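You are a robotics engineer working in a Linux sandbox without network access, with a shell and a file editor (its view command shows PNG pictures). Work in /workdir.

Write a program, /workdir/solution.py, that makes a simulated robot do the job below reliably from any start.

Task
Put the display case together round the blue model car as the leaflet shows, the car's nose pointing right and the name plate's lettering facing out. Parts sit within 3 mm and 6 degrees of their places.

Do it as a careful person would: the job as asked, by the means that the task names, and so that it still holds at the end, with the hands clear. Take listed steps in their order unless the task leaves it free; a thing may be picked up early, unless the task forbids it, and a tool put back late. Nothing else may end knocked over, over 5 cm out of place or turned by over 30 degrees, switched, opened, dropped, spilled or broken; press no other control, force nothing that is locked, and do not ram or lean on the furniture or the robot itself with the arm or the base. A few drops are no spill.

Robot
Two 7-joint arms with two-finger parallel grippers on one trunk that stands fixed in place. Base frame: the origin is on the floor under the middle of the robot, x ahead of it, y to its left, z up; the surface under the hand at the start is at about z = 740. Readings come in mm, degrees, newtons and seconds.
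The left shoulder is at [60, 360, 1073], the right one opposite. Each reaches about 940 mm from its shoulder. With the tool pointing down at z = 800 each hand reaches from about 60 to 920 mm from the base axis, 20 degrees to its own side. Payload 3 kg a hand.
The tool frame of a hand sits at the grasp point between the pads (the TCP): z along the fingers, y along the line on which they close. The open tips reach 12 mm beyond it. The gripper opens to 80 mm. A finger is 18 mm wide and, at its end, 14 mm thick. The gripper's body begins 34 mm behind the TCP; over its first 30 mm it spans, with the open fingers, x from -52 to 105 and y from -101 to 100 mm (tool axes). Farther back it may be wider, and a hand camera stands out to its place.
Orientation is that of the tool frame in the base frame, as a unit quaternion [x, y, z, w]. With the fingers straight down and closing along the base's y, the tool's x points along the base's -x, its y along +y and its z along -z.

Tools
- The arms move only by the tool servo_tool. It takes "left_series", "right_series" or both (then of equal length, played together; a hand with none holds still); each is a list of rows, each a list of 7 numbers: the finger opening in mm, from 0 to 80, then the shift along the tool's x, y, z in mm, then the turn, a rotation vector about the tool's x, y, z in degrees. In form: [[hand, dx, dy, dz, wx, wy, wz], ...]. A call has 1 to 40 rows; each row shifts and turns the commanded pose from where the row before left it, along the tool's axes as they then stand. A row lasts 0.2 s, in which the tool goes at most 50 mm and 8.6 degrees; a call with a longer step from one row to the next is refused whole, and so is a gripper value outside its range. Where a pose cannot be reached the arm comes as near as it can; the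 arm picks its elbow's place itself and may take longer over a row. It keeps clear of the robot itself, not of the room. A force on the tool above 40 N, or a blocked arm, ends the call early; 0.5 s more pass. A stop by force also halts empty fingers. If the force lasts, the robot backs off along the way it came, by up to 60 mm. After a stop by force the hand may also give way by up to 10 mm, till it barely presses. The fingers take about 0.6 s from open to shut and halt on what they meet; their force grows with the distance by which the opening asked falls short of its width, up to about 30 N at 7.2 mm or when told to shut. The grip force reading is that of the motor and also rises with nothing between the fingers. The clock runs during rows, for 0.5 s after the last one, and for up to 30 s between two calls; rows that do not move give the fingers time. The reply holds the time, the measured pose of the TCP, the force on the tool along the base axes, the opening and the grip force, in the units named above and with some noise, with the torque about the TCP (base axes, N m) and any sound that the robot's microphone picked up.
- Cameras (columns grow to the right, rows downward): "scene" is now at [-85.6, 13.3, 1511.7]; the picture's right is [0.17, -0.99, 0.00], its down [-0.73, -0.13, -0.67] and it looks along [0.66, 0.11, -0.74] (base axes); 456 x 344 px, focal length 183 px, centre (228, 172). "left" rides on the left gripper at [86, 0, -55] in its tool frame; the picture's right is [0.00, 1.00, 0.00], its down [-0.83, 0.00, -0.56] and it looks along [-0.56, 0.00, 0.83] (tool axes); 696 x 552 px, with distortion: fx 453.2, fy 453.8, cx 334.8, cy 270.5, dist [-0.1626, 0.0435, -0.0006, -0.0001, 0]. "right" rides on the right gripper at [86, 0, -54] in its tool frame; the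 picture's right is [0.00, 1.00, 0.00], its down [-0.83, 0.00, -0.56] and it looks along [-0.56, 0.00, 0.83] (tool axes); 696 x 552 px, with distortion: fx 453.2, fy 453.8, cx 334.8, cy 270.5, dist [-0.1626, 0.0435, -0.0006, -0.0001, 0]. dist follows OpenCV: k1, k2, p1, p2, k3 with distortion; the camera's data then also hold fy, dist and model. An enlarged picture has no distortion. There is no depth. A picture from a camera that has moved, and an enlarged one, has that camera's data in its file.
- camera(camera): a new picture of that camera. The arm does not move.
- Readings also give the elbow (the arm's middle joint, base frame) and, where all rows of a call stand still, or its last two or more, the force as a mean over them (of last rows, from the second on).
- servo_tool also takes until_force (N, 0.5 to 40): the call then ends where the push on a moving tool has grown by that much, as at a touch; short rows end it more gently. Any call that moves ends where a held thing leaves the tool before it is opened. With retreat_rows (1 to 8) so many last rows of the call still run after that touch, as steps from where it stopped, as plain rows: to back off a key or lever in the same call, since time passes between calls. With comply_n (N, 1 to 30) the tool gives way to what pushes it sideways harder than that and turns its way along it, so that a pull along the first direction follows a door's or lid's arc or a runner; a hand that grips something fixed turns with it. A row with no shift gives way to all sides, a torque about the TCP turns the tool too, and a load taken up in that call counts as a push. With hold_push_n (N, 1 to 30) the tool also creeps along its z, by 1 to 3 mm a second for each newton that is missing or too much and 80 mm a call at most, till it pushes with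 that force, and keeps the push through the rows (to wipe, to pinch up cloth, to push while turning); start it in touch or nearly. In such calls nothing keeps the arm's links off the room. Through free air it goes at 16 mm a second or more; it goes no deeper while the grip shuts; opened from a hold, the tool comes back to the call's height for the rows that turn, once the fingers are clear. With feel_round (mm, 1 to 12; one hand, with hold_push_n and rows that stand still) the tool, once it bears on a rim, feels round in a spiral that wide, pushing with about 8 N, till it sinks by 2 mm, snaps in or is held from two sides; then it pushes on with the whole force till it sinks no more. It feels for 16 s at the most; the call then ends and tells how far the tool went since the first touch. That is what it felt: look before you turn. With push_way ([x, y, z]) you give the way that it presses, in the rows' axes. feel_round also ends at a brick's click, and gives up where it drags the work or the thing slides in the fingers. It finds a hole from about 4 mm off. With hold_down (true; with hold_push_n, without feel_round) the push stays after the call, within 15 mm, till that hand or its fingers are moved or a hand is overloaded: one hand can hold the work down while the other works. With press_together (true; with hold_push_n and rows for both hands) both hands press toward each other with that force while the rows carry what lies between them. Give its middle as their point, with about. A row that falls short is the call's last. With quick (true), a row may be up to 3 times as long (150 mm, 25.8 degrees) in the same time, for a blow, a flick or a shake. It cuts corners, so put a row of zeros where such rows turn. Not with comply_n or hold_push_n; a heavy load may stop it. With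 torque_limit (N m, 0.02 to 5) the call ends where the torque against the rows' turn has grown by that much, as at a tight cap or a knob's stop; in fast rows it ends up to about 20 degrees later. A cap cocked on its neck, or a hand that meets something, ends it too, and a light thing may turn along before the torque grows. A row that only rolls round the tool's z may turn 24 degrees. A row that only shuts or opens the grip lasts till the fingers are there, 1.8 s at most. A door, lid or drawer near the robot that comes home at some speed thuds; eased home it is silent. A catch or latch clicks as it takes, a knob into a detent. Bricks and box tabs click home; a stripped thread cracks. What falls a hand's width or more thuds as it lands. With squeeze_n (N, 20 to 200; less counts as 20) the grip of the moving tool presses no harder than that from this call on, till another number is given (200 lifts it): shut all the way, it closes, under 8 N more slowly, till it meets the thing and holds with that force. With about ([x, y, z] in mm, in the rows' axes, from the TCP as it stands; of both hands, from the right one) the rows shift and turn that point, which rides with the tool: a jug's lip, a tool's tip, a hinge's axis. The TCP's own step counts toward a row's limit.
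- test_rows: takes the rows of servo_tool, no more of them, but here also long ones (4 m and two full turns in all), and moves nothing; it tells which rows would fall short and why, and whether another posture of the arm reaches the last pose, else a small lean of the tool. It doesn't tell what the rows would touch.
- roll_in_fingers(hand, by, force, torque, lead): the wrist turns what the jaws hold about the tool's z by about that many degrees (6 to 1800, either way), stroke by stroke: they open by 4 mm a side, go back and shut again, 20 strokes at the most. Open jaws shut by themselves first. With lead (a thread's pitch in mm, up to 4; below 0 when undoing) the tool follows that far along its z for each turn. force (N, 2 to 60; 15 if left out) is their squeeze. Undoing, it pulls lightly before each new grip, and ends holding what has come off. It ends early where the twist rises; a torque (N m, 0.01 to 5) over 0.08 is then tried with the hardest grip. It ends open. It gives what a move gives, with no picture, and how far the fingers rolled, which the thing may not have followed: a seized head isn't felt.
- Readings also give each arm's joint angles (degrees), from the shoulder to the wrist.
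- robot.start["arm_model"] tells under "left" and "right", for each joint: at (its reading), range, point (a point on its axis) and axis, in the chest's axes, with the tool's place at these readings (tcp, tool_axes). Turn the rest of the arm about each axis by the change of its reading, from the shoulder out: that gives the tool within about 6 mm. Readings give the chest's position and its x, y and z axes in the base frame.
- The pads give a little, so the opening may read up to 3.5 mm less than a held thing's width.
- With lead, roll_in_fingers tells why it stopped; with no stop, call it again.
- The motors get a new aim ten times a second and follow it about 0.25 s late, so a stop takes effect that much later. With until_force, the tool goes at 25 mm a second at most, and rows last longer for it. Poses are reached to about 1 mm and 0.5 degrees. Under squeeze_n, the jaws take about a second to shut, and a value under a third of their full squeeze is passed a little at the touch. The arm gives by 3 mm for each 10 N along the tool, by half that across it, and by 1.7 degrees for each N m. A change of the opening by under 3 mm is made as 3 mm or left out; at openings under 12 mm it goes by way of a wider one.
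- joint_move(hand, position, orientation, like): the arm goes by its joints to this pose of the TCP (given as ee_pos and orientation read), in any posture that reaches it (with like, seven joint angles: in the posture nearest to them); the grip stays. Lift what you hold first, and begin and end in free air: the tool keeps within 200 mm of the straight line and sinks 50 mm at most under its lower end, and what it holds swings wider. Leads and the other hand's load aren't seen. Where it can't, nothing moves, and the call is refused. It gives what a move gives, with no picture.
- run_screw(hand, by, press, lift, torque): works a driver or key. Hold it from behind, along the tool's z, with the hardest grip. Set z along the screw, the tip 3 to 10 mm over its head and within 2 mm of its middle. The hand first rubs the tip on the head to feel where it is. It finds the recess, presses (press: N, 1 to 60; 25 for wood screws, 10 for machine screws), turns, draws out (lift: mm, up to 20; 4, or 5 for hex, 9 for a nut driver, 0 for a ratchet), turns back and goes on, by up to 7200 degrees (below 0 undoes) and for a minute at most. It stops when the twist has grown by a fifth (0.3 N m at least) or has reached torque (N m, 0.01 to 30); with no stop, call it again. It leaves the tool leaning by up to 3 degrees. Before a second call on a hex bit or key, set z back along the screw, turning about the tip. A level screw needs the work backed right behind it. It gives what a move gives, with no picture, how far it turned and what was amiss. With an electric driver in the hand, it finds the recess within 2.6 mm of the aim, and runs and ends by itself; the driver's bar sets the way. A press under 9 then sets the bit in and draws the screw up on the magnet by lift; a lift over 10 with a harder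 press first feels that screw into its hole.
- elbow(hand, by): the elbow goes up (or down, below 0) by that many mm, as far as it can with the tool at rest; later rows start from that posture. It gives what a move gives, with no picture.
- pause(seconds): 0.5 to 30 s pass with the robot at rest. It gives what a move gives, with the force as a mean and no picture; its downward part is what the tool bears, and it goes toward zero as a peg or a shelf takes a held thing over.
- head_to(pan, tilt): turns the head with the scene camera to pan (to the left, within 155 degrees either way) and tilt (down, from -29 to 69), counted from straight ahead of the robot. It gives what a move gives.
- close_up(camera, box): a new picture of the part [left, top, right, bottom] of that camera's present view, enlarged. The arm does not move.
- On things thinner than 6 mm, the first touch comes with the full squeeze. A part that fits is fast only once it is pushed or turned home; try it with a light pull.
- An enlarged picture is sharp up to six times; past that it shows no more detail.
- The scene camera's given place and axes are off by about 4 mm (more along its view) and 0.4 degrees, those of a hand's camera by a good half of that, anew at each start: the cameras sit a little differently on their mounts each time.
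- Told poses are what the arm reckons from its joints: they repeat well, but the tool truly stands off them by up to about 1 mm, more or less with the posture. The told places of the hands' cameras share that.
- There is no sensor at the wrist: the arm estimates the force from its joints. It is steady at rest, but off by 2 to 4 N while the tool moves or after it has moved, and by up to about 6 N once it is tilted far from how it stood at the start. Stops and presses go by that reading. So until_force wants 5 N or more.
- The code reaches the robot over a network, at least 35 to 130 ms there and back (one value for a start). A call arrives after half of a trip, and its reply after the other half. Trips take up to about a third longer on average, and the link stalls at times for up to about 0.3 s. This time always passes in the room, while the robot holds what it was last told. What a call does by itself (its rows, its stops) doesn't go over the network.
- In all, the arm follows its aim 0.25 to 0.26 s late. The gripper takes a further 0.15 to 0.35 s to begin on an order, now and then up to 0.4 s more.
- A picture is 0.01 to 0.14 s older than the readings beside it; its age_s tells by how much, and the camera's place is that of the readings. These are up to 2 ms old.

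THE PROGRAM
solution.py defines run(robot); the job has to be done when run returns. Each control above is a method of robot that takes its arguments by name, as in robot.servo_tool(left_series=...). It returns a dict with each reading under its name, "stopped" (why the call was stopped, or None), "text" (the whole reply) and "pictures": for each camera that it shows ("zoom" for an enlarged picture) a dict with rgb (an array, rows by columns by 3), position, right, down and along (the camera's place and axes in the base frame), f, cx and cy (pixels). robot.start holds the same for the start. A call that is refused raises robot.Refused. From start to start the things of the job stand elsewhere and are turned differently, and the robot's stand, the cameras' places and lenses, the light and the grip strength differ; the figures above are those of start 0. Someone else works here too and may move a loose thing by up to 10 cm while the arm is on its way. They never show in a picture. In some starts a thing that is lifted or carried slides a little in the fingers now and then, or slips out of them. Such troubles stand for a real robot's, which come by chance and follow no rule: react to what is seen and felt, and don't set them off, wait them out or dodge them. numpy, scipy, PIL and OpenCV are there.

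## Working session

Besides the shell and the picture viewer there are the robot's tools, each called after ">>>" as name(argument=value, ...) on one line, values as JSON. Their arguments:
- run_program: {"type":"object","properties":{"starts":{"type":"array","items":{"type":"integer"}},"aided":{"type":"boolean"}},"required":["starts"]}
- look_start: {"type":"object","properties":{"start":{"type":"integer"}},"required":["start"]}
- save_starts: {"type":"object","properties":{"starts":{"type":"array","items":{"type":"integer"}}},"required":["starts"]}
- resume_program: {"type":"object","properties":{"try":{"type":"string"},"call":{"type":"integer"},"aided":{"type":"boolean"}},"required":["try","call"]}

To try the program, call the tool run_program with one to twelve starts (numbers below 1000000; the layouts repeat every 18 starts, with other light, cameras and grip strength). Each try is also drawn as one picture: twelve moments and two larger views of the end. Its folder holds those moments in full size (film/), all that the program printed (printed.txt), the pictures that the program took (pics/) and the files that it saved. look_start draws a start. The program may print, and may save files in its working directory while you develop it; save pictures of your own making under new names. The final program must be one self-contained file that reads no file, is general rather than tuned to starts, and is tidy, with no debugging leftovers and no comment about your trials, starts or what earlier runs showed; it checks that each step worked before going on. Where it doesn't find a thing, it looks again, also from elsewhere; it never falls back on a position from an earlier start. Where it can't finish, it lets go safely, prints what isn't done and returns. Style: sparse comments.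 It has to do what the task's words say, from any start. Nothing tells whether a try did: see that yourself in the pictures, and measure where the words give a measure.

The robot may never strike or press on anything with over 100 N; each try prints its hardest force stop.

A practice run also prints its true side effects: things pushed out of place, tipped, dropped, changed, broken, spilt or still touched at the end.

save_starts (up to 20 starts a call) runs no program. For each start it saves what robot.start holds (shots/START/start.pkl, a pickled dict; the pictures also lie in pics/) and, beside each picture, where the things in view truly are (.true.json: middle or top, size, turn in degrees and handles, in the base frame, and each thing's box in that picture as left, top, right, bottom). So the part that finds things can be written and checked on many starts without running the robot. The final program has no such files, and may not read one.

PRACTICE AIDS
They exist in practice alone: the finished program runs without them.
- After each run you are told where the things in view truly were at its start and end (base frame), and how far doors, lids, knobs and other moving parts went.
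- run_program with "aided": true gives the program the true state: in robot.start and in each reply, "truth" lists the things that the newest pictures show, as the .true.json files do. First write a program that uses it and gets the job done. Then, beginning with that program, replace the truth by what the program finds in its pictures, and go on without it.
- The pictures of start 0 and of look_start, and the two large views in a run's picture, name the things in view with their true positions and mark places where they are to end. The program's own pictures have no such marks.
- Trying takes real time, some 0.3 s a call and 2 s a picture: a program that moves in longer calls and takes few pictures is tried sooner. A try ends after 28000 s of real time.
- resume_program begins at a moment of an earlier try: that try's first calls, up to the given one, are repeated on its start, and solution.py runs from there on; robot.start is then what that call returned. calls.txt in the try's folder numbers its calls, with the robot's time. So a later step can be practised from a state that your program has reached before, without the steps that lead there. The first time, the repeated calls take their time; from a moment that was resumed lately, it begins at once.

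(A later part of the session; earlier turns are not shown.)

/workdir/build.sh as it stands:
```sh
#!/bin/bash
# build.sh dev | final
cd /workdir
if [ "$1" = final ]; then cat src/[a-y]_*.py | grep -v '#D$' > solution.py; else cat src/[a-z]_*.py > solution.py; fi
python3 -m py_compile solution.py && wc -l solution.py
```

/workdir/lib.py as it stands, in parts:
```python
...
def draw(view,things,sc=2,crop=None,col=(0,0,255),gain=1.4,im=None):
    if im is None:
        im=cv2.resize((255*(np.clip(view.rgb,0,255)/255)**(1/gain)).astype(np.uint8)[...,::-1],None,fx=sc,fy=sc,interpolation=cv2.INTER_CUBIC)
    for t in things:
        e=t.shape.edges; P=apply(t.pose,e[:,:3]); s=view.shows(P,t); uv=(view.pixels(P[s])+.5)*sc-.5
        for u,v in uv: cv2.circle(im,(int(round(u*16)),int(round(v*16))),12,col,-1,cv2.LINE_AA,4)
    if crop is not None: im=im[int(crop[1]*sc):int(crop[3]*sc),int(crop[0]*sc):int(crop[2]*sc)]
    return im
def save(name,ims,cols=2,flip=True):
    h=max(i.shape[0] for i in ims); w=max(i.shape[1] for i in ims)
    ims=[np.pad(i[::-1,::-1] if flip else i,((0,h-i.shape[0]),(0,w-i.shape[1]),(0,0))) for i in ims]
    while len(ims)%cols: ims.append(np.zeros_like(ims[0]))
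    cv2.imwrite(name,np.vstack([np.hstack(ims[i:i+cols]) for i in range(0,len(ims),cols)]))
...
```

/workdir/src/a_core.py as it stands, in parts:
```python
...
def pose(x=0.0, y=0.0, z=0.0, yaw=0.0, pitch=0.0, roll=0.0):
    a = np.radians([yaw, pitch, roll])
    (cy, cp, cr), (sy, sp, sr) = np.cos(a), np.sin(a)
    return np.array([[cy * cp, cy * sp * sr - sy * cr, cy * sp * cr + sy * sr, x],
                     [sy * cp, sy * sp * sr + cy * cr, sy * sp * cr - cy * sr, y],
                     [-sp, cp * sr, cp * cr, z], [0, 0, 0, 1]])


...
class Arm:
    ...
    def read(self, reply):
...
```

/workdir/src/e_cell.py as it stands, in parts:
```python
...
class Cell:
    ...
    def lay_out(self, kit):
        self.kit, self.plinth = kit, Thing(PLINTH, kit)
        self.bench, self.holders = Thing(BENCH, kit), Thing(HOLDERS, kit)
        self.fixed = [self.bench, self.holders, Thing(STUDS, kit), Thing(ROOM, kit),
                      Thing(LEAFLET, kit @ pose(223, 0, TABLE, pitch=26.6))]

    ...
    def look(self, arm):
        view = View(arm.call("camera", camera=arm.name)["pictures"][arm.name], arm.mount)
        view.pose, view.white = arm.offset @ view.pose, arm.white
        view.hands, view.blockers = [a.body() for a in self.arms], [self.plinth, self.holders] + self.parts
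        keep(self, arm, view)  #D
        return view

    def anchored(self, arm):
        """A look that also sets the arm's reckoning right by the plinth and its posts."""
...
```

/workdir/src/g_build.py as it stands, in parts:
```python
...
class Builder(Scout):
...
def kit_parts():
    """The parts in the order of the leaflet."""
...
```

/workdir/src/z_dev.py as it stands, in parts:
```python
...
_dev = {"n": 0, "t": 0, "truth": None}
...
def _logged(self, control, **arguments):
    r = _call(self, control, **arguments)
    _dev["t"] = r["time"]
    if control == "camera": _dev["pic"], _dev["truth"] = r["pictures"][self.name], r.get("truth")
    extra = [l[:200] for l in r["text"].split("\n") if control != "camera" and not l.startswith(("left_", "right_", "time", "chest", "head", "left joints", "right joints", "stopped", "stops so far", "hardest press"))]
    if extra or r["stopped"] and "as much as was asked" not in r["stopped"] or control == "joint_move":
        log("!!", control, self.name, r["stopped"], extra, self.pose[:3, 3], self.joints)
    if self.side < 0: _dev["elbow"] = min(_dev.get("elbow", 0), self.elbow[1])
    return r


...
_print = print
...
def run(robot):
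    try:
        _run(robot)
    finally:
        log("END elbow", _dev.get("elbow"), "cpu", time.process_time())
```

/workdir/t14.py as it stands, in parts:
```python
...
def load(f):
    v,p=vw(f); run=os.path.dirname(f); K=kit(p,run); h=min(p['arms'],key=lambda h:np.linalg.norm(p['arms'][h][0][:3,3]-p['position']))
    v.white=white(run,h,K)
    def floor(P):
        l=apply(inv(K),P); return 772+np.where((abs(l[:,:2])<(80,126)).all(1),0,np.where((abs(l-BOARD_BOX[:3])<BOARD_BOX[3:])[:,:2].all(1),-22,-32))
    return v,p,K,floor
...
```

>>> run_program(starts=[0], aided=true)

```text
start 0: the program crashed; ended at 2 s after 2 calls; force stops 0; side effects: none; picture: runs/017_start0/film.png
truly, at the start (base frame, mm): slotted corner post middle [665.0, 205.0, 793.0], turned -90.0 degrees; slotted corner post middle [665.0, 155.0, 793.0], turned -90.0 degrees; slotted corner post middle [665.0, 105.0, 793.0], turned -90.0 degrees; slotted corner post middle [665.0, 55.0, 793.0], turned -90.0 degrees; blue model car middle [541.0, -185.0, 774.0], turned 0.0 degrees; long clear pane middle [540.0, -60.0, 784.0], turned 0.0 degrees; long clear pane middle [540.0, -100.0, 784.0], turned 0.0 degrees; short clear pane middle [652.0, 300.0, 784.0], turned 0.0 degrees; short clear pane middle [652.0, 260.0, 784.0], turned 0.0 degrees; clear case lid middle [553.0, 445.0, 766.0], turned -138.0 degrees; name plate middle [490.0, 283.0, 759.0], turned 0.0 degrees; case plinth middle [507.0, 115.0, 765.0], turned -90.0 degrees; display case project board middle [560.0, 105.0, 754.0], turned -90.0 degrees
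truly, at the end (base frame, mm): slotted corner post middle [665.0, 205.0, 793.0], turned -90.0 degrees; slotted corner post middle [665.0, 155.0, 793.0], turned -90.0 degrees; slotted corner post middle [665.0, 105.0, 793.0], turned -90.0 degrees; slotted corner post middle [665.0, 55.0, 793.0], turned -90.0 degrees; blue model car middle [541.0, -185.0, 774.0], turned 0.0 degrees; long clear pane middle [540.0, -60.0, 784.0], turned 0.0 degrees; long clear pane middle [540.0, -100.0, 784.0], turned 0.0 degrees; short clear pane middle [652.0, 300.0, 784.0], turned 0.0 degrees; short clear pane middle [652.0, 260.0, 784.0], turned 0.0 degrees; clear case lid middle [553.0, 445.0, 766.0], turned -138.0 degrees; name plate middle [490.0, 283.0, 759.0], turned 0.0 degrees; case plinth middle [507.0, 115.0, 765.0], turned -90.0 degrees; display case project board middle [560.0, 105.0, 754.0], turned -90.0 degrees; display case leaflet middle [864.0, 160.0, 873.0], turned -81.0 degrees
Traceback (most recent call last):
  File "solution.py", line 1312, in run
    _run(robot)
    ~~~~^^^^^^^
  File "solution.py", line 1245, in run
    cell.survey()
    ~~~~~~~~~~~^^
  File "solution.py", line 912, in survey
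    self.measure_plinth(arm)
    ~~~~~~~~~~~~~~~~~~~^^^^^
  File "solution.py", line 924, in measure_plinth
    view = self.look(arm)
  File "solution.py", line 845, in look
    view = View(arm.call("camera", camera=arm.name)["pictures"][arm.name], arm.mount)
                ~~~~~~~~^^^^^^^^^^^^^^^^^^^^^^^^^^^
  File "solution.py", line 1289, in _logged
    _dev["t"] = r["time"]
                ~^^^^^^^^
KeyError: 'time'
```

```bash
cd /workdir; cut -c1-220 runs/017_start0/log.txt | head -150
```

```text
   2 #0 END elbow None cpu 0.62
```

```bash
cd /workdir; python3 - <<'EOF'
s=open('src/z_dev.py').read()
s=s.replace('''_dev["t"] = r["time"]''','''_dev["t"] = r.get("time", _dev["t"])''').replace('''r["stopped"]''','''r.get("stopped")''')
s=s.replace('''    finally:
''','''    except Exception:
        import traceback
        open("log.txt", "a").write(traceback.format_exc()[-1200:])
        _print("CRASH")
    finally:
''')
open('src/z_dev.py','w').write(s)
EOF
./build.sh dev
```

```text
1318 solution.py
```

>>> run_program(starts=[0], aided=true)

```text
start 0: the program ran to its end; ended at 417 s after 241 calls; force stops 0; side effects: none; picture: runs/018_start0/film.png
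truly, at the start (base frame, mm): slotted corner post middle [665.0, 205.0, 793.0], turned -90.0 degrees; slotted corner post middle [665.0, 155.0, 793.0], turned -90.0 degrees; slotted corner post middle [665.0, 105.0, 793.0], turned -90.0 degrees; slotted corner post middle [665.0, 55.0, 793.0], turned -90.0 degrees; blue model car middle [541.0, -185.0, 774.0], turned 0.0 degrees; long clear pane middle [540.0, -60.0, 784.0], turned 0.0 degrees; long clear pane middle [540.0, -100.0, 784.0], turned 0.0 degrees; short clear pane middle [652.0, 300.0, 784.0], turned 0.0 degrees; short clear pane middle [652.0, 260.0, 784.0], turned 0.0 degrees; clear case lid middle [553.0, 445.0, 766.0], turned -138.0 degrees; name plate middle [490.0, 283.0, 759.0], turned 0.0 degrees; case plinth middle [507.0, 115.0, 765.0], turned -90.0 degrees; display case project board middle [560.0, 105.0, 754.0], turned -90.0 degrees
truly, at the end (base frame, mm): slotted corner post middle [571.0, 225.0, 797.0], turned 0.0 degrees; slotted corner post middle [463.0, 225.0, 797.0], turned 0.0 degrees; slotted corner post middle [463.0, 5.0, 797.0], turned -90.0 degrees; slotted corner post middle [571.0, 5.0, 797.0], turned 0.0 degrees; blue model car middle [516.0, 113.0, 796.0], turned -90.0 degrees; long clear pane middle [570.0, 115.0, 806.0], turned -90.0 degrees; long clear pane middle [463.0, 115.0, 806.0], turned -90.0 degrees; short clear pane middle [517.0, 225.0, 806.0], turned 0.0 degrees; short clear pane middle [517.0, 5.0, 806.0], turned 0.0 degrees; clear case lid middle [517.0, 115.0, 849.0], turned -90.0 degrees; name plate middle [439.0, 115.0, 781.0], turned -89.0 degrees; folded blue t-shirt middle [660.0, 803.0, 771.0], turned -89.0 degrees; folded blue t-shirt middle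 [663.0, 807.0, 750.0], turned -91.0 degrees
the right arm fell short
```

```bash
cd /workdir; cut -c1-220 runs/018_start0/log.txt | head -150
```

```text
   2 #1 plinth left [0.83 0.87] [ 0.94 -0.81 1.31 0.04 -0.03 -0.17] 0.84 [-2.32 -5.09 0.56 -0. -0.02 0.15]
   8 #2 plinth right [0.86 0.9 ] [-1.26 -0.3 2.25 0.02 -0.02 -0.19] 0.82 [-0.64 0.61 -0.8 0.03 0.07 -0.04]
  12 #3 anchor right 93 0.92 [-0.59 -0.49 -0.66 -0.06 0.07 0.04] [1.04 0.82 1.1 0.21 0.22 0.22]
  12 #3 recognise car ([0.78] 0.93 0.06 0.20) [ 33.26 -299.59 2.21 -0.01 0. -0.14]
  15 #3 !! joint_move right None [] [ 443.8 -224.8 977.5] [ -1.7 -17.6 21.7 151.6 9.1 45.1 12.6]
  20 #4 anchor right 209 0.77 [ 0.12 1.45 -0.68 -0.09 -0.04 0.03] [0.69 0.72 0.83 0.19 0.19 0.15]
  20 #4 recognise car ([0.78 0.82] 0.95 0.06 -0.30) [ 33.41 -299.33 1.72 0.02 0. -0.12]
  23 #5 anchor left 85 0.88 [ 0.82 0.82 0.49 -0.08 -0.07 -0. ] [1.26 0.92 1.16 0.22 0.22 0.23]
  23 #5 recognise lid ([0.78] 1.00 0.06 0.16) [ 45.99 329.47 -5.34 -0. 0. 41.77]
  28 #6 anchor left 205 0.81 [ 0.13 -0.54 0.24 -0.04 -0.06 0.05] [0.85 0.85 0.94 0.19 0.2 0.16]
  28 #6 recognise lid ([0.78 0.69] 1.00 0.06 0.22) [ 46.18 330.01 -5.24 -0.01 -0.02 41.77]
  30 #7 anchor left 338 0.79 [-0.39 0.68 1.38 -0.06 -0.08 -0. ] [0.37 0.55 0.63 0.1 0.19 0.1 ]
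  30 #7 recognise name plate ([0.95] 1.00 0.06 -0.08) [ -16.76 167.41 -13.08 -180. 0.03 0. ]
  37 #8 anchor left 97 0.77 [ 0.26 0.85 -0.11 -0.04 -0.05 0.05] [0.21 0.14 0.44 0.23 0.19 0.12]
  37 #8 recognise name plate ([0.95 0.9 ] 0.87 0.06 0.29) [-17.04 167.76 -12.7 0.05 180. 0.01]
  37 #8 PRINT #D marks -1 [0.25] [0.01]
  37 #8 PRINT #D marks 1 [] []
  37 #8 PRINT #D marks -1 [] [0.01]
  37 #8 PRINT #D marks 1 [0.25] []
  37 #8 PRINT #D marks -1 [] []
  37 #8 PRINT #D marks 1 [0.25] [0.01]
  37 #8 PRINT #D marks -1 [0.25] []
  37 #8 PRINT #D marks 1 [] [0.01]
  37 #8 plan name plate left 0.99 3.60 [489.94 284.87 769.71 -14.99 -0.03 -0. 90.1 ] [-160. 160. -23. -0. -0. -90.]
  44 #9 anchor left 78 0.80 [-0.17 1.2 -0.3 0.01 -0.01 -0. ] [0.21 0.07 0.36 0.24 0.21 0.1 ]
  44 #9 pick name plate left 107 [0.87] [0. 0.07 0.31 0.63 0.03 0.04] [0.18 0.17 0.49 0.47 1.08 0.39]
  45 #10 pick name plate left 214 [0.9 0.93] [-0.06 -0.26 -0.22 -0.32 0.01 0.01] [0.13 0.14 0.25 0.31 0.54 0.28]
  50 #10 grip 75.60 [-0.17 0.32 0.38 0.08 0.03 0.08]
  56 #11 anchor left 0 0.00 [0. 0. 0. 0. 0. 0.] [1.8 1.8 1.5 0.25 0.25 0.4 ]
  56 #11 inspect name plate 100 [0.84] [ 0.72 0.42 -0.08 -0.25 0.35 -0.32] [0.28 0.21 0.2 0.33 0.39 0.46]
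  56 #11 inspect name plate 100 [0.84] [ 0.76 0.41 -0.11 -0.33 0.34 -0.44] [0.29 0.3 0.2 0.51 0.4 0.71]
  58 #11 hover [0.47 0.45 0.64]
  59 #11 down True -0.52 [-0.07 -0.03 -0.52 0.07 0.1 0.26] [-1.7 0.2 10.3]
  64 #12 anchor left 10 0.97 [ 0.04 0.39 -0.05 -0.01 0. 0.05] [1.34 0.9 1.06 0.24 0.24 0.36]
  64 #12 check 107 0.85 [-0.24 -0.31 -0.24 -0.1 -0.22 -0.19] 187.22
  64 #12 plan corner post left 0.37 0.00 [665.16 205.57 824.16 -0. -0. -0. -89.87] False
  69 #13 anchor left 176 0.93 [-0.09 -1.16 0.75 -0.05 -0.07 0.05] [0.37 0.29 0.79 0.16 0.15 0.11]
  69 #13 pick corner post left 96 [0.83] [-0.19 0.21 -0.17 -0.09 0.02 -0.07] [0.16 1.08 1.02 1.08 0.23 0.9 ]
  71 #14 pick corner post left 190 [0.83 0.67] [-0.03 -0.11 -0.32 0.07 -0. 0. ] [0.11 0.68 0.45 0.67 0.14 0.58]
  75 #14 grip 14.00 [-0.36 -0.07 -0.1 0.05 -0.09 -0.22]
  80 #15 anchor left 101 0.71 [ 0.96 -0.4 -0.17 -0.04 0.03 0.05] [0.45 0.16 0.68 0.21 0.23 0.15]
  80 #15 inspect corner post 109 [0.71] [ 0.53 -0.09 0.45 -0.08 0.28 0.04] [0.65 0.07 0.35 0.12 0.38 0.59]
  80 #15 inspect corner post 109 [0.72] [ 0.62 -0.1 0.39 -0.06 0.24 0.21] [0.74 0.08 0.4 0.13 0.43 0.88]
  82 #15 hover [0.17 0.64 0.82]
  84 #15 down True 0.21 [ 0.03 0.44 0.21 -0.13 0.1 -0.16] [-0.3 -0.3 0.9]
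  89 #16 anchor left 108 0.70 [ 0.12 0.41 -0.14 0. 0.03 -0.03] [0.46 0.2 0.78 0.21 0.24 0.15]
  89 #16 check 98 0.84 [-0.22 0.02 0.18 0.02 -0.17 -0.01] 0.28
  89 #16 plan corner post left 0.36 0.00 [665.27 155.57 824.16 -0. -0. -0. -89.87] False
  93 #17 anchor left 183 0.84 [-0.12 -0.95 0.63 -0. -0.02 0.01] [0.29 0.13 0.68 0.14 0.17 0.09]
  93 #17 pick corner post left 98 [0.73] [-0.31 0. 0.01 -0.6 -0.02 -0.07] [0.16 1.15 1.02 1.1 0.24 0.89]
  95 #18 pick corner post left 192 [0.73 0.6 ] [ 0.06 -0.29 -0.18 -0.25 -0.02 0.16] [0.11 0.7 0.46 0.66 0.15 0.57]
  99 #18 grip 14.00 [ 0.41 0.43 -0.49 0.05 0.2 -0.19]
 106 #19 anchor left 165 0.78 [ 0.46 -0.25 0.27 -0.03 -0.03 0.05] [0.3 0.14 0.55 0.17 0.19 0.13]
 106 #19 inspect corner post 112 [0.63] [-0.19 -0.13 0.54 -0.08 0.46 -0.07] [0.62 0.06 0.33 0.13 0.36 0.54]
 106 #19 inspect corner post 112 [0.63] [-0.33 -0.13 0.62 -0.08 0.53 -0.06] [0.71 0.07 0.38 0.14 0.41 0.74]
 107 #19 hover [0.56 0.67 0.67]
 110 #19 down True -0.55 [ 0.43 -0.36 -0.55 0.1 0.1 0.22] [-1.7 0.3 1.6]
 115 #20 anchor left 314 0.78 [ 0.21 0.57 -0.52 -0.1 -0.22 -0.03] [0.23 0.11 0.33 0.11 0.17 0.1 ]
 115 #20 check 100 0.77 [-0.28 -0.14 0.77 0.21 -0.26 0.12] 0.83
 115 #20 plan corner post left 0.34 0.00 [665.5 55.57 824.16 -0. -0. -0. -89.87] False
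 118 #21 anchor left 106 0.89 [-0.46 -0.98 0.34 0.02 0.02 -0.01] [0.45 0.79 0.9 0.22 0.21 0.16]
 118 #21 pick corner post left 98 [0.65] [-0.15 0.16 0.27 -0.55 -0.13 0.02] [0.17 1.17 1.07 1.11 0.25 0.93]
 120 #22 pick corner post left 188 [0.66 0.58] [-0.01 -0.15 -0.04 -0.18 0.03 -0.17] [0.12 0.74 0.46 0.68 0.16 0.6 ]
 124 #22 grip 14.00 [-0.48 -0.05 -0.55 -0.09 -0.26 -0.02]
 130 #23 anchor left 110 0.77 [ 0.28 -0.52 0.25 -0.08 0.05 0.01] [0.45 0.16 0.67 0.2 0.23 0.14]
 130 #23 inspect corner post 109 [0.74] [ 0.75 0.28 1.13 -0.04 0.95 0.08] [0.64 0.07 0.35 0.12 0.38 0.57]
 130 #23 inspect corner post 109 [0.74] [ 0.67 0.28 1.18 -0.04 1.01 0.09] [0.74 0.08 0.4 0.13 0.43 0.83]
 131 #23 hover [0.56 0.39 0.93]
 134 #23 down True -0.12 [-0.68 0.24 -0.12 -0.23 -0.19 -0.01] [-2.3 -0.8 0.4]
 139 #24 anchor left 114 0.81 [ 0.04 0.16 -0.13 -0.03 -0. 0.01] [0.45 0.19 0.76 0.21 0.24 0.14]
 139 #24 check 96 0.89 [-0.33 0.03 -0.07 0.06 -0.19 -0.04] 0.34
 139 #24 plan corner post left 0.15 0.00 [665.39 105.57 824.16 0. -0. 0. 0.13] False
 141 #25 anchor left 61 0.84 [ 0.56 -0. 0.02 -0. 0. 0.04] [0.11 1.8 1.5 0.25 0.25 0.06]
 141 #25 pick corner post left 96 [0.83] [-0.12 -0.32 0.27 -0.01 -0.47 -0.09] [1.07 0.16 1.01 0.22 1.07 0.89]
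 143 #26 pick corner post left 190 [0.83 0.78] [ 0.13 -0.09 -0.01 -0.02 -0.27 -0.03] [0.68 0.11 0.44 0.14 0.66 0.55]
 147 #26 grip 14.00 [ 0.26 -0.35 -0.37 -0.14 0.29 0.06]
 151 #27 anchor left 187 0.83 [ 0.09 0.05 0.14 -0.05 -0.02 0.05] [0.29 0.12 0.51 0.16 0.18 0.13]
 151 #27 inspect corner post 110 [0.65] [-0.01 0.35 0.87 -0.06 0.24 0.05] [0.65 0.07 0.35 0.13 0.38 0.56]
 151 #27 inspect corner post 110 [0.65] [-0.07 0.35 0.91 -0.07 0.27 0.1 ] [0.76 0.08 0.41 0.14 0.43 0.8 ]
 152 #27 hover [0.25 0.46 1.16]
 155 #27 down True -0.71 [ 0.28 -0.13 -0.71 0.23 -0.17 0.3 ] [ 0.1 -0.7 -0.9]
 160 #28 anchor left 336 0.77 [ 0.06 0.03 -0.38 0.02 -0.21 -0.03] [0.22 0.1 0.32 0.11 0.16 0.09]
 160 #28 check 100 0.79 [-0.19 -0.04 0.55 -0.03 -0.13 0.39] 0.58
 160 #28 plan car right 1.86 0.00 [ 543.45 -184.04 785.89 0.02 0. 0. 180.01] False
 169 #29 anchor right 3 0.88 [ 0.1 0.61 0.46 0.04 0.02 -0.07] [1.54 1.4 1.03 0.23 0.24 0.34]
 169 #29 pick car right 228 [0.78] [-1.84 2.4 -0.65 0.07 -0.13 0.05] [0.12 0.06 0.14 0.26 0.11 0.07]
 170 #30 pick car right 456 [0.78 0.73] [-0.02 -0.4 0.02 -0.05 0.02 -0.01] [0.09 0.04 0.07 0.15 0.06 0.05]
 175 #30 grip 77.50 [-0.07 -0.04 -0.14 0.19 0.01 -0.07]
 185 #31 anchor right 129 0.37 [-2.29 -0.6 3.16 0.18 0.03 -0.31] [0.22 1.26 0.14 0.15 0.21 0.11]
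 185 #31 inspect car 145 [0.7] [-0.96 -0.63 0.59 -0.14 -0.07 0.36] [0.07 0.06 0.08 0.18 0.11 0.08]
 185 #31 inspect car 145 [0.7] [-0.97 -0.66 0.63 -0.1 -0.03 0.41] [0.07 0.06 0.08 0.18 0.11 0.08]
 186 #31 hover [0.65 0.22 0.33]
 188 #31 down True -1.57 [-1.12 0.54 -1.57 0.22 0.35 -0.14] [-2. -0.8 -2. ]
 193 #32 anchor right 329 0.56 [ 0.54 1.8 -0.4 -0.16 -0.21 0. ] [0.07 0.28 0.13 0.11 0.11 0.05]
 193 #32 check 228 0.78 [-0.73 -1.26 -0.73 0.08 0.09 -0.13] 1.63
 193 #32 plan long pane left 0.90 0.00 [540.76 -59.71 810.16 0. -0. 0. 0.13] False
 203 #33 anchor left 241 0.81 [ 0.13 -0.03 0.16 0.01 -0.08 0.12] [0.12 0.1 0.29 0.1 0.09 0.12]
 203 #33 pick long pane left 108 [0.62] [ 0.31 -0.67 -0.83 -1.28 -0.54 -0.1 ] [2.59 0.1 1.52 0.16 1.09 0.07]
 205 #34 pick long pane left 196 [0.63 0.48] [ 0.28 -0.51 -0.96 -0.03 -0.52 0.03] [1.38 0.08 0.95 0.11 0.67 0.05]
 209 #34 grip 3.00 [-0.16 0.56 -0.22 -0.05 -0.12 -0.05]
 219 #35 anchor right 743 0.72 [ 0.86 0.23 -0.8 -0.06 -0.05 -0.07] [0.17 0.28 0.42 0.09 0.11 0.06]
 219 #36 anchor left 396 0.49 [-0.72 -1.32 -0.03 -0.06 -0.19 0.18] [0.09 0.34 0.33 0.15 0.13 0.08]
 219 #36 inspect long pane 170 [0.6 0.51] [ 0.32 -0.33 -0.1 -0.81 0.68 -0.08] [0.42 0.07 0.44 0.11 0.28 0.08]
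 219 #36 inspect long pane 170 [0.6 0.51] [ 0.34 -0.34 -0.1 -0.83 0.7 -0.07] [0.44 0.08 0.47 0.11 0.29 0.08]
 221 #36 hover [0.7 0.25 0.19]
 222 #36 hover [0.66 0.15 0.19]
 228 #36 down True -1.48 [ 0.16 -0.06 -1.48 0.39 -0.45 -0.07] [2.7 1. 0.1]
 233 #37 anchor left 294 0.62 [ 0.17 0.21 0.98 0.08 -0.16 -0.2 ] [0.06 0.54 0.27 0.18 0.1 0.06]
 233 #37 check 94 0.70 [-0.06 -0.05 -0.87 -0.44 -0.25 -0.02] 0.88
 233 #37 plan long pane right 0.48 0.27 [540.85 -99.71 810.16 0.02 -8. 0. 0.13] False
 235 #37 !! servo_tool right None ['right hand out of reach, approached as far as the arm can: row 4 (row 4: the arm would meet the other arm; short by 31.0 mm and 4.0 degrees)'] [ 437. -12.1 1026.1] [ 17.1 -9.9 26.4 140
 236 #37 !! servo_tool right None ['right hand out of reach, approached as far as the arm can: row 1 (row 1: the arm would meet the other arm; short by 8.0 mm and 1.0 degrees)'] [ 437. -12.1 1026.1] [ 17.1 -9.9 26.4 141.
 236 #37 PRINT the right arm fell short
 236 #37 plan long pane left 0.52 0.27 [540.85 -99.71 810.16 0.02 -8. 0. 0.13] False
 244 #38 anchor left 211 0.71 [ 1.07 0.16 -1.91 0.47 0.35 0.07] [0.65 0.31 0.31 0.16 0.15 0.17]
 244 #38 pick long pane left 104 [0.69] [-0.53 1.68 1.06 2.91 -0.79 -0. ] [2.39 0.07 1.2 0.13 0.94 0.08]
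 246 #39 pick long pane left 204 [0.64 0.54] [-0.71 0.4 -0.04 0.44 -0.39 -0.01] [1.2 0.08 0.77 0.1 0.51 0.05]
 250 #39 grip 3.00 [-0.03 -2.56 -1.52 0.38 -0.1 -0.23]
 262 #40 anchor right 646 0.62 [ 0.24 -0.33 -0.31 -0.13 -0.01 -0.27] [0.29 0.26 0.42 0.1 0.14 0.09]
 262 #41 anchor left 389 0.54 [-0.77 -1.43 0.2 0.23 -0.09 0.01] [0.1 0.35 0.25 0.14 0.12 0.08]
 262 #41 inspect long pane 184 [0.59 0.52] [-0.56 -0.33 1.06 -1.08 0.25 0.11] [0.49 0.07 0.38 0.1 0.24 0.07]
 262 #41 inspect long pane 184 [0.59 0.52] [-0.63 -0.34 1.19 -1.11 0.32 0.12] [0.5 0.07 0.39 0.1 0.25 0.07]
 264 #41 hover [0.54 0.25 0.15]
 270 #41 down True -2.02 [ 0.2 0.91 -2.02 0.12 -0.74 0.16] [-0.2 -0.8 0.6]
 275 #42 anchor left 325 0.60 [ 0.06 0.31 -0.11 -0.21 0.02 -0.08] [0.06 0.43 0.2 0.13 0.1 0.06]
 275 #42 check 103 0.67 [-0.64 -0.1 -0.6 -0.57 0.76 0.13] 0.89
 275 #42 plan short pane left 0.60 0.00 [652.03 260.54 810.16 0. -0. 0. 0.13] False
 279 #43 anchor left 88 0.74 [ 0.69 -0. 0.04 -0.05 -0.03 -0.02] [0.21 0.44 0.65 0.2 0.11 0.17]
 279 #43 pick short pane left 120 [0.67] [ 0.13 -0.26 -0.1 -0.37 0. -0.06] [0.33 0.08 0.55 0.15 0.28 0.1 ]
 281 #44 pick short pane left 238 [0.64 0.63] [ 0.15 -0.02 0.14 0.25 -0.01 0.03] [0.24 0.06 0.32 0.1 0.16 0.07]
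 285 #44 grip 3.00 [ 0.08 -0.26 -0.55 -0.17 0.16 -0.27]
 298 #44 !! joint_move right None [] [ 471.2 -210. 1037. ] [ -4.3 -19.1 20.7 143.7 20.3 53.3 -41.3]
 301 #45 anchor right 496 0.66 [ 1.17 1.83 0.92 0.49 -0.16 -0.35] [0.21 0.4 0.54 0.16 0.12 0.08]
 301 #46 anchor left 389 0.51 [ 0. -0.61 -0.31 0.39 -0.04 0.07] [0.21 0.1 0.28 0.08 0.12 0.06]
 301 #46 inspect short pane 249 [0.63 0.51] [-0.14 0.16 0.92 -0.04 0. -0.09] [0.22 0.06 0.33 0.08 0.17 0.1 ]
 301 #46 inspect short pane 249 [0.63 0.52] [-0.17 0.16 0.98 -0.03 0.02 -0.08] [0.22 0.06 0.35 0.08 0.17 0.1 ]
 302 #46 hover [0.48 0.68 0.17]
 309 #46 down True 0.01 [-0.04 -0.55 0.01 0.1 0.29 -0.24] [-0.6 -0.8 0.2]
 314 #47 anchor left 362 0.55 [-0.49 0. 0.42 0.12 0.17 -0.33] [0.18 0.08 0.19 0.08 0.09 0.05]
 314 #47 check 124 0.66 [ 0.48 0.29 -0.43 0.13 -0.32 0.06] 0.71
 314 #47 plan short pane left 0.14 0.00 [651.94 300.54 810.16 0. -0. 0. 0.13] False
 317 #48 anchor left 43 0.79 [ 0.88 -0.12 0.04 -0. 0.02 -0.01] [0.41 0.66 1.18 0.25 0.18 0.31]
 317 #48 pick short pane left 120 [0.67] [ 0.27 -0.09 -0.21 -0.13 -0.24 -0.08] [0.34 0.09 0.55 0.15 0.28 0.11]
 319 #49 pick short pane left 238 [0.66 0.6 ] [-0.03 -0.05 0.03 0.14 0.08 0.07] [0.24 0.07 0.31 0.1 0.16 0.07]
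 322 #49 grip 3.00 [ 0.4 -0.08 0.12 0.12 -0.32 -0.24]
 329 #50 anchor right 419 0.54 [ 0.93 0.97 0.75 0.03 -0.26 -0.04] [0.46 0.4 0.72 0.18 0.15 0.13]
 329 #51 anchor left 360 0.54 [ 0.42 0.11 0.11 0.04 -0.09 0.16] [0.2 0.11 0.28 0.09 0.11 0.06]
 329 #51 inspect short pane 253 [0.61 0.5 ] [-0.21 0.26 -0.1 -0.12 0.71 -0.31] [0.22 0.06 0.34 0.08 0.17 0.09]
 329 #51 inspect short pane 253 [0.61 0.5 ] [-0.22 0.28 -0.08 -0.13 0.73 -0.33] [0.23 0.06 0.35 0.08 0.17 0.09]
 331 #51 hover [0.43 0.18 0.3 ]
```

```bash
cd /workdir; cut -c1-200 runs/018_start0/log.txt | tail -n +151; ls runs/018_start0/film; cp solution.py tmp/sol_018.py
```

```text
 337 #51 down True -0.11 [ 0.72 -0.07 -0.11 0.09 -0.09 -0.07] [-2.7 0.1 3.2]
 342 #52 anchor left 334 0.60 [ 0.22 -0.35 -0.09 -0.05 -0.15 -0.08] [0.18 0.08 0.19 0.08 0.1 0.05]
 342 #52 check 108 0.71 [ 1.03 -0.17 -0.31 -0.05 -0.26 -0.22] 1.09
 342 #52 plan lid left 0.41 0.00 [552.79 445.33 776.42 -0. -0.02 -0. -48.1 ] False
 345 #53 anchor left 6 0.90 [ 0.32 -0.02 0.22 -0.02 -0. 0.06] [1.27 1.62 0.99 0.22 0.25 0.33]
 345 #53 pick lid left 236 [0.66] [ 0.36 -0.34 0.02 -0.04 -0.04 0.04] [0.1 0.09 0.13 0.1 0.11 0.06]
 347 #54 pick lid left 396 [0.66 0.62] [ 0.16 -0.02 0.15 0.01 0.04 -0.01] [0.09 0.08 0.11 0.07 0.07 0.04]
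 351 #54 grip 23.00 [ 0.08 -0.34 0.2 -0.02 0.29 0.25]
 362 #55 anchor left 481 0.39 [-0.04 -0.41 0.08 0.08 -0.19 0.05] [0.07 0.12 0.1 0.07 0.11 0.07]
 362 #55 inspect lid 129 [0.55] [-0.1 0.37 0.3 0.08 -0.18 -0.16] [0.07 0.11 0.1 0.08 0.11 0.09]
 362 #55 inspect lid 129 [0.55] [-0.1 0.39 0.31 0.07 -0.19 -0.16] [0.07 0.11 0.1 0.09 0.11 0.09]
 363 #55 hover [0.68 0.39 0.53]
 366 #55 down True -0.07 [ 0.05 0.96 -0.07 0.19 -0.07 0.26] [-1.7 0.2 0.2]
 370 #56 anchor left 550 0.42 [ 0.21 -0.44 -0.23 0.06 -0.07 0.07] [0.08 0.08 0.09 0.08 0.09 0.06]
 370 #56 check 211 0.78 [-0.03 -0.2 -0.12 -0.13 0.04 0.07] 0.24
 370 #56 plan name plate right 0.81 4.10 [341.71 274.57 760.57 -0.12 -30.22 -0. -0.03] False
 381 #57 anchor right 273 0.65 [-0.62 0.45 0.13 -0.04 0.14 0.02] [0.82 0.27 0.5 0.12 0.17 0.09]
 381 #57 pick name plate right 107 [0.88] [ 0.65 -0.2 0.11 0.16 -0.51 -0.04] [0.41 0.19 0.21 0.64 0.65 1.28]
 383 #58 pick name plate right 214 [0.88 0.75] [-0.04 0.22 -0.06 -0.17 0.03 -0.21] [0.26 0.14 0.09 0.24 0.42 0.62]
 387 #58 grip 75.30 [-0.59 -0.17 -0.56 -0.07 0.06 0.13]
 400 #59 anchor left 685 0.47 [-1.09 -0.42 0.24 0.06 0.1 -0.05] [0.1 0.16 0.22 0.06 0.09 0.04]
 400 #60 anchor right 196 0.53 [ 0.4 0.12 -0.28 -0.01 -0. 0.14] [0.16 0.45 0.11 0.09 0.12 0.23]
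 400 #60 inspect name plate 161 [0.41 0.9 ] [ 0.2 0.08 0.67 0.01 0.4 -0.25] [0.22 0.21 0.17 0.27 0.44 0.35]
 400 #60 inspect name plate 161 [0.41 0.9 ] [ 0.2 0.03 0.66 -0.02 0.45 -0.3 ] [0.23 0.26 0.18 0.32 0.46 0.42]
 401 #60 hover [0.14 0.21 0.23]
 403 #60 down True -0.03 [-0.36 -0.22 -0.03 -0.08 -0.07 0.24] [-2.9 0.6 1.4]
 407 #61 anchor right 315 0.62 [-0.38 0.26 -0.24 -0.1 -0.02 -0.24] [0.12 0.2 0.08 0.07 0.13 0.14]
 407 #61 check 107 0.83 [-0.22 -0.14 0.12 -0.18 -0.03 0.05] 0.29
 417 #61 END elbow -402.90 cpu 20.09
00_0s.png
01_23s.png
02_43s.png
03_69s.png
04_93s.png
05_120s.png
06_145s.png
07_183s.png
08_231s.png
09_288s.png
10_345s.png
11_417s.png
```

View /workdir/runs/018_start0/film.png

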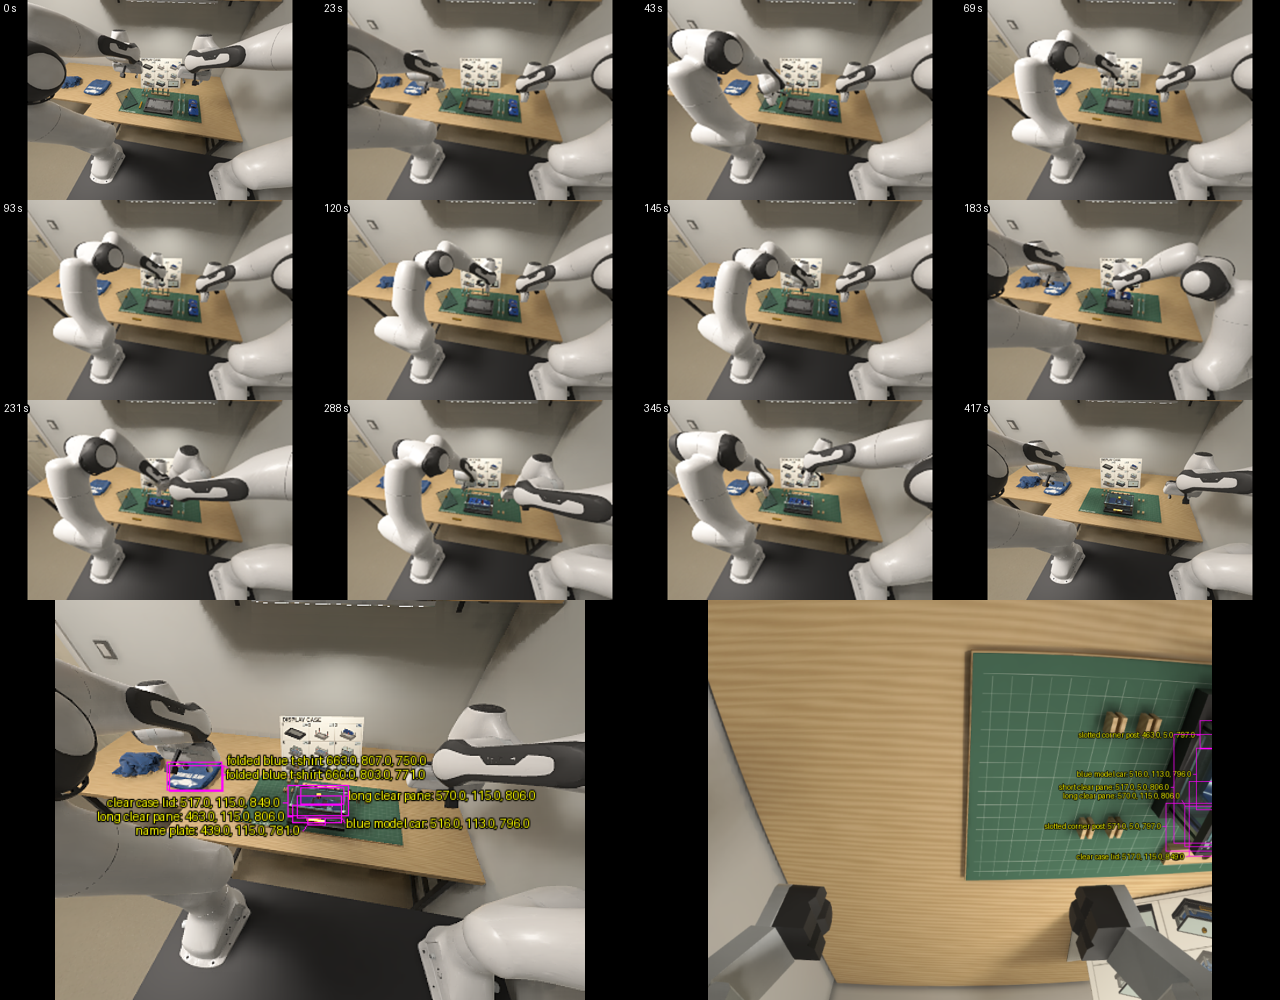

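```bash
cd /workdir; cat >> lib.py <<'EOF'
class _R: pass
def replay(run,n):
    """cell, arm, view as they were at picture n of a dev run"""
    d=pickle.load(open(glob.glob(f'/workdir/runs/{run}*/v{n:03d}.pkl')[0],'rb')); d['rgb']=cv2.imdecode(d['rgb'],1)
    r=_R(); r.start=pickle.load(open('/workdir/shots/0/start.pkl','rb')); c=Builder(r); c.parts=kit_parts(); c.lay_out(d['kit'])
    for p,(m,s) in zip(c.parts,d['parts']): p.pose,p.seated=m,s
    for a in c.arms:
        a.pose,a.width=d['arms'][a.name]; a.aim=a.pose; a.grip=a.width
        if a.name==d['arm']: arm=a
    arm.mount,arm.offset,arm.white,arm.held=d['mount'],d['offset'],d['white'],d['held']
    arm.load=None if d['load'] is None else c.parts[d['load']]
    arm.call=lambda *a,**k:{'pictures':{arm.name:d}}
    c.d=d
    return c,arm
def keep(*a): pass
def label(im,t,flip=True):
    im=np.ascontiguousarray(im[::-1,::-1]); cv2.putText(im,t,(4,18),0,.6,(0,0,255),2); return im
EOF
cat > sh.py <<'EOF'
from lib import *
# sh.py run scale cols n n n ...   (overlay of the world model after anchoring; env RAW=1: none)
run,sc,cols=sys.argv[1],float(sys.argv[2]),int(sys.argv[3]); ims=[]
for n in sys.argv[4:]:
    c,arm=replay(run,int(n)); v=c.anchored(arm) if not os.environ.get('RAW') else c.look(arm)
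    if arm.load: arm.load.pose=arm.pose@arm.held
    im=draw(v,[] if os.environ.get('RAW') else [c.plinth]+[p for p in c.parts if p.pose is not None],sc,gain=1.2)
    ims.append(label(im,n))
save('/workdir/tmp/m.png',ims,cols,False)
EOF
python3 sh.py 018 1.1 2 31 38 36 55
```

```text
anchor right 129 0.37047882740443033 [-2.29 -0.6   3.16  0.18  0.03 -0.31] [0.22 1.26 0.14 0.15 0.21 0.11]
anchor left 211 0.7145417644748779 [ 1.07  0.16 -1.91  0.47  0.35  0.07] [0.65 0.31 0.31 0.16 0.15 0.17]
anchor left 396 0.4941446647497874 [-0.72 -1.32 -0.03 -0.06 -0.19  0.18] [0.09 0.34 0.33 0.15 0.13 0.08]
anchor left 481 0.38798063130101673 [-0.04 -0.41  0.08  0.08 -0.19  0.05] [0.07 0.12 0.1  0.07 0.11 0.07]
```

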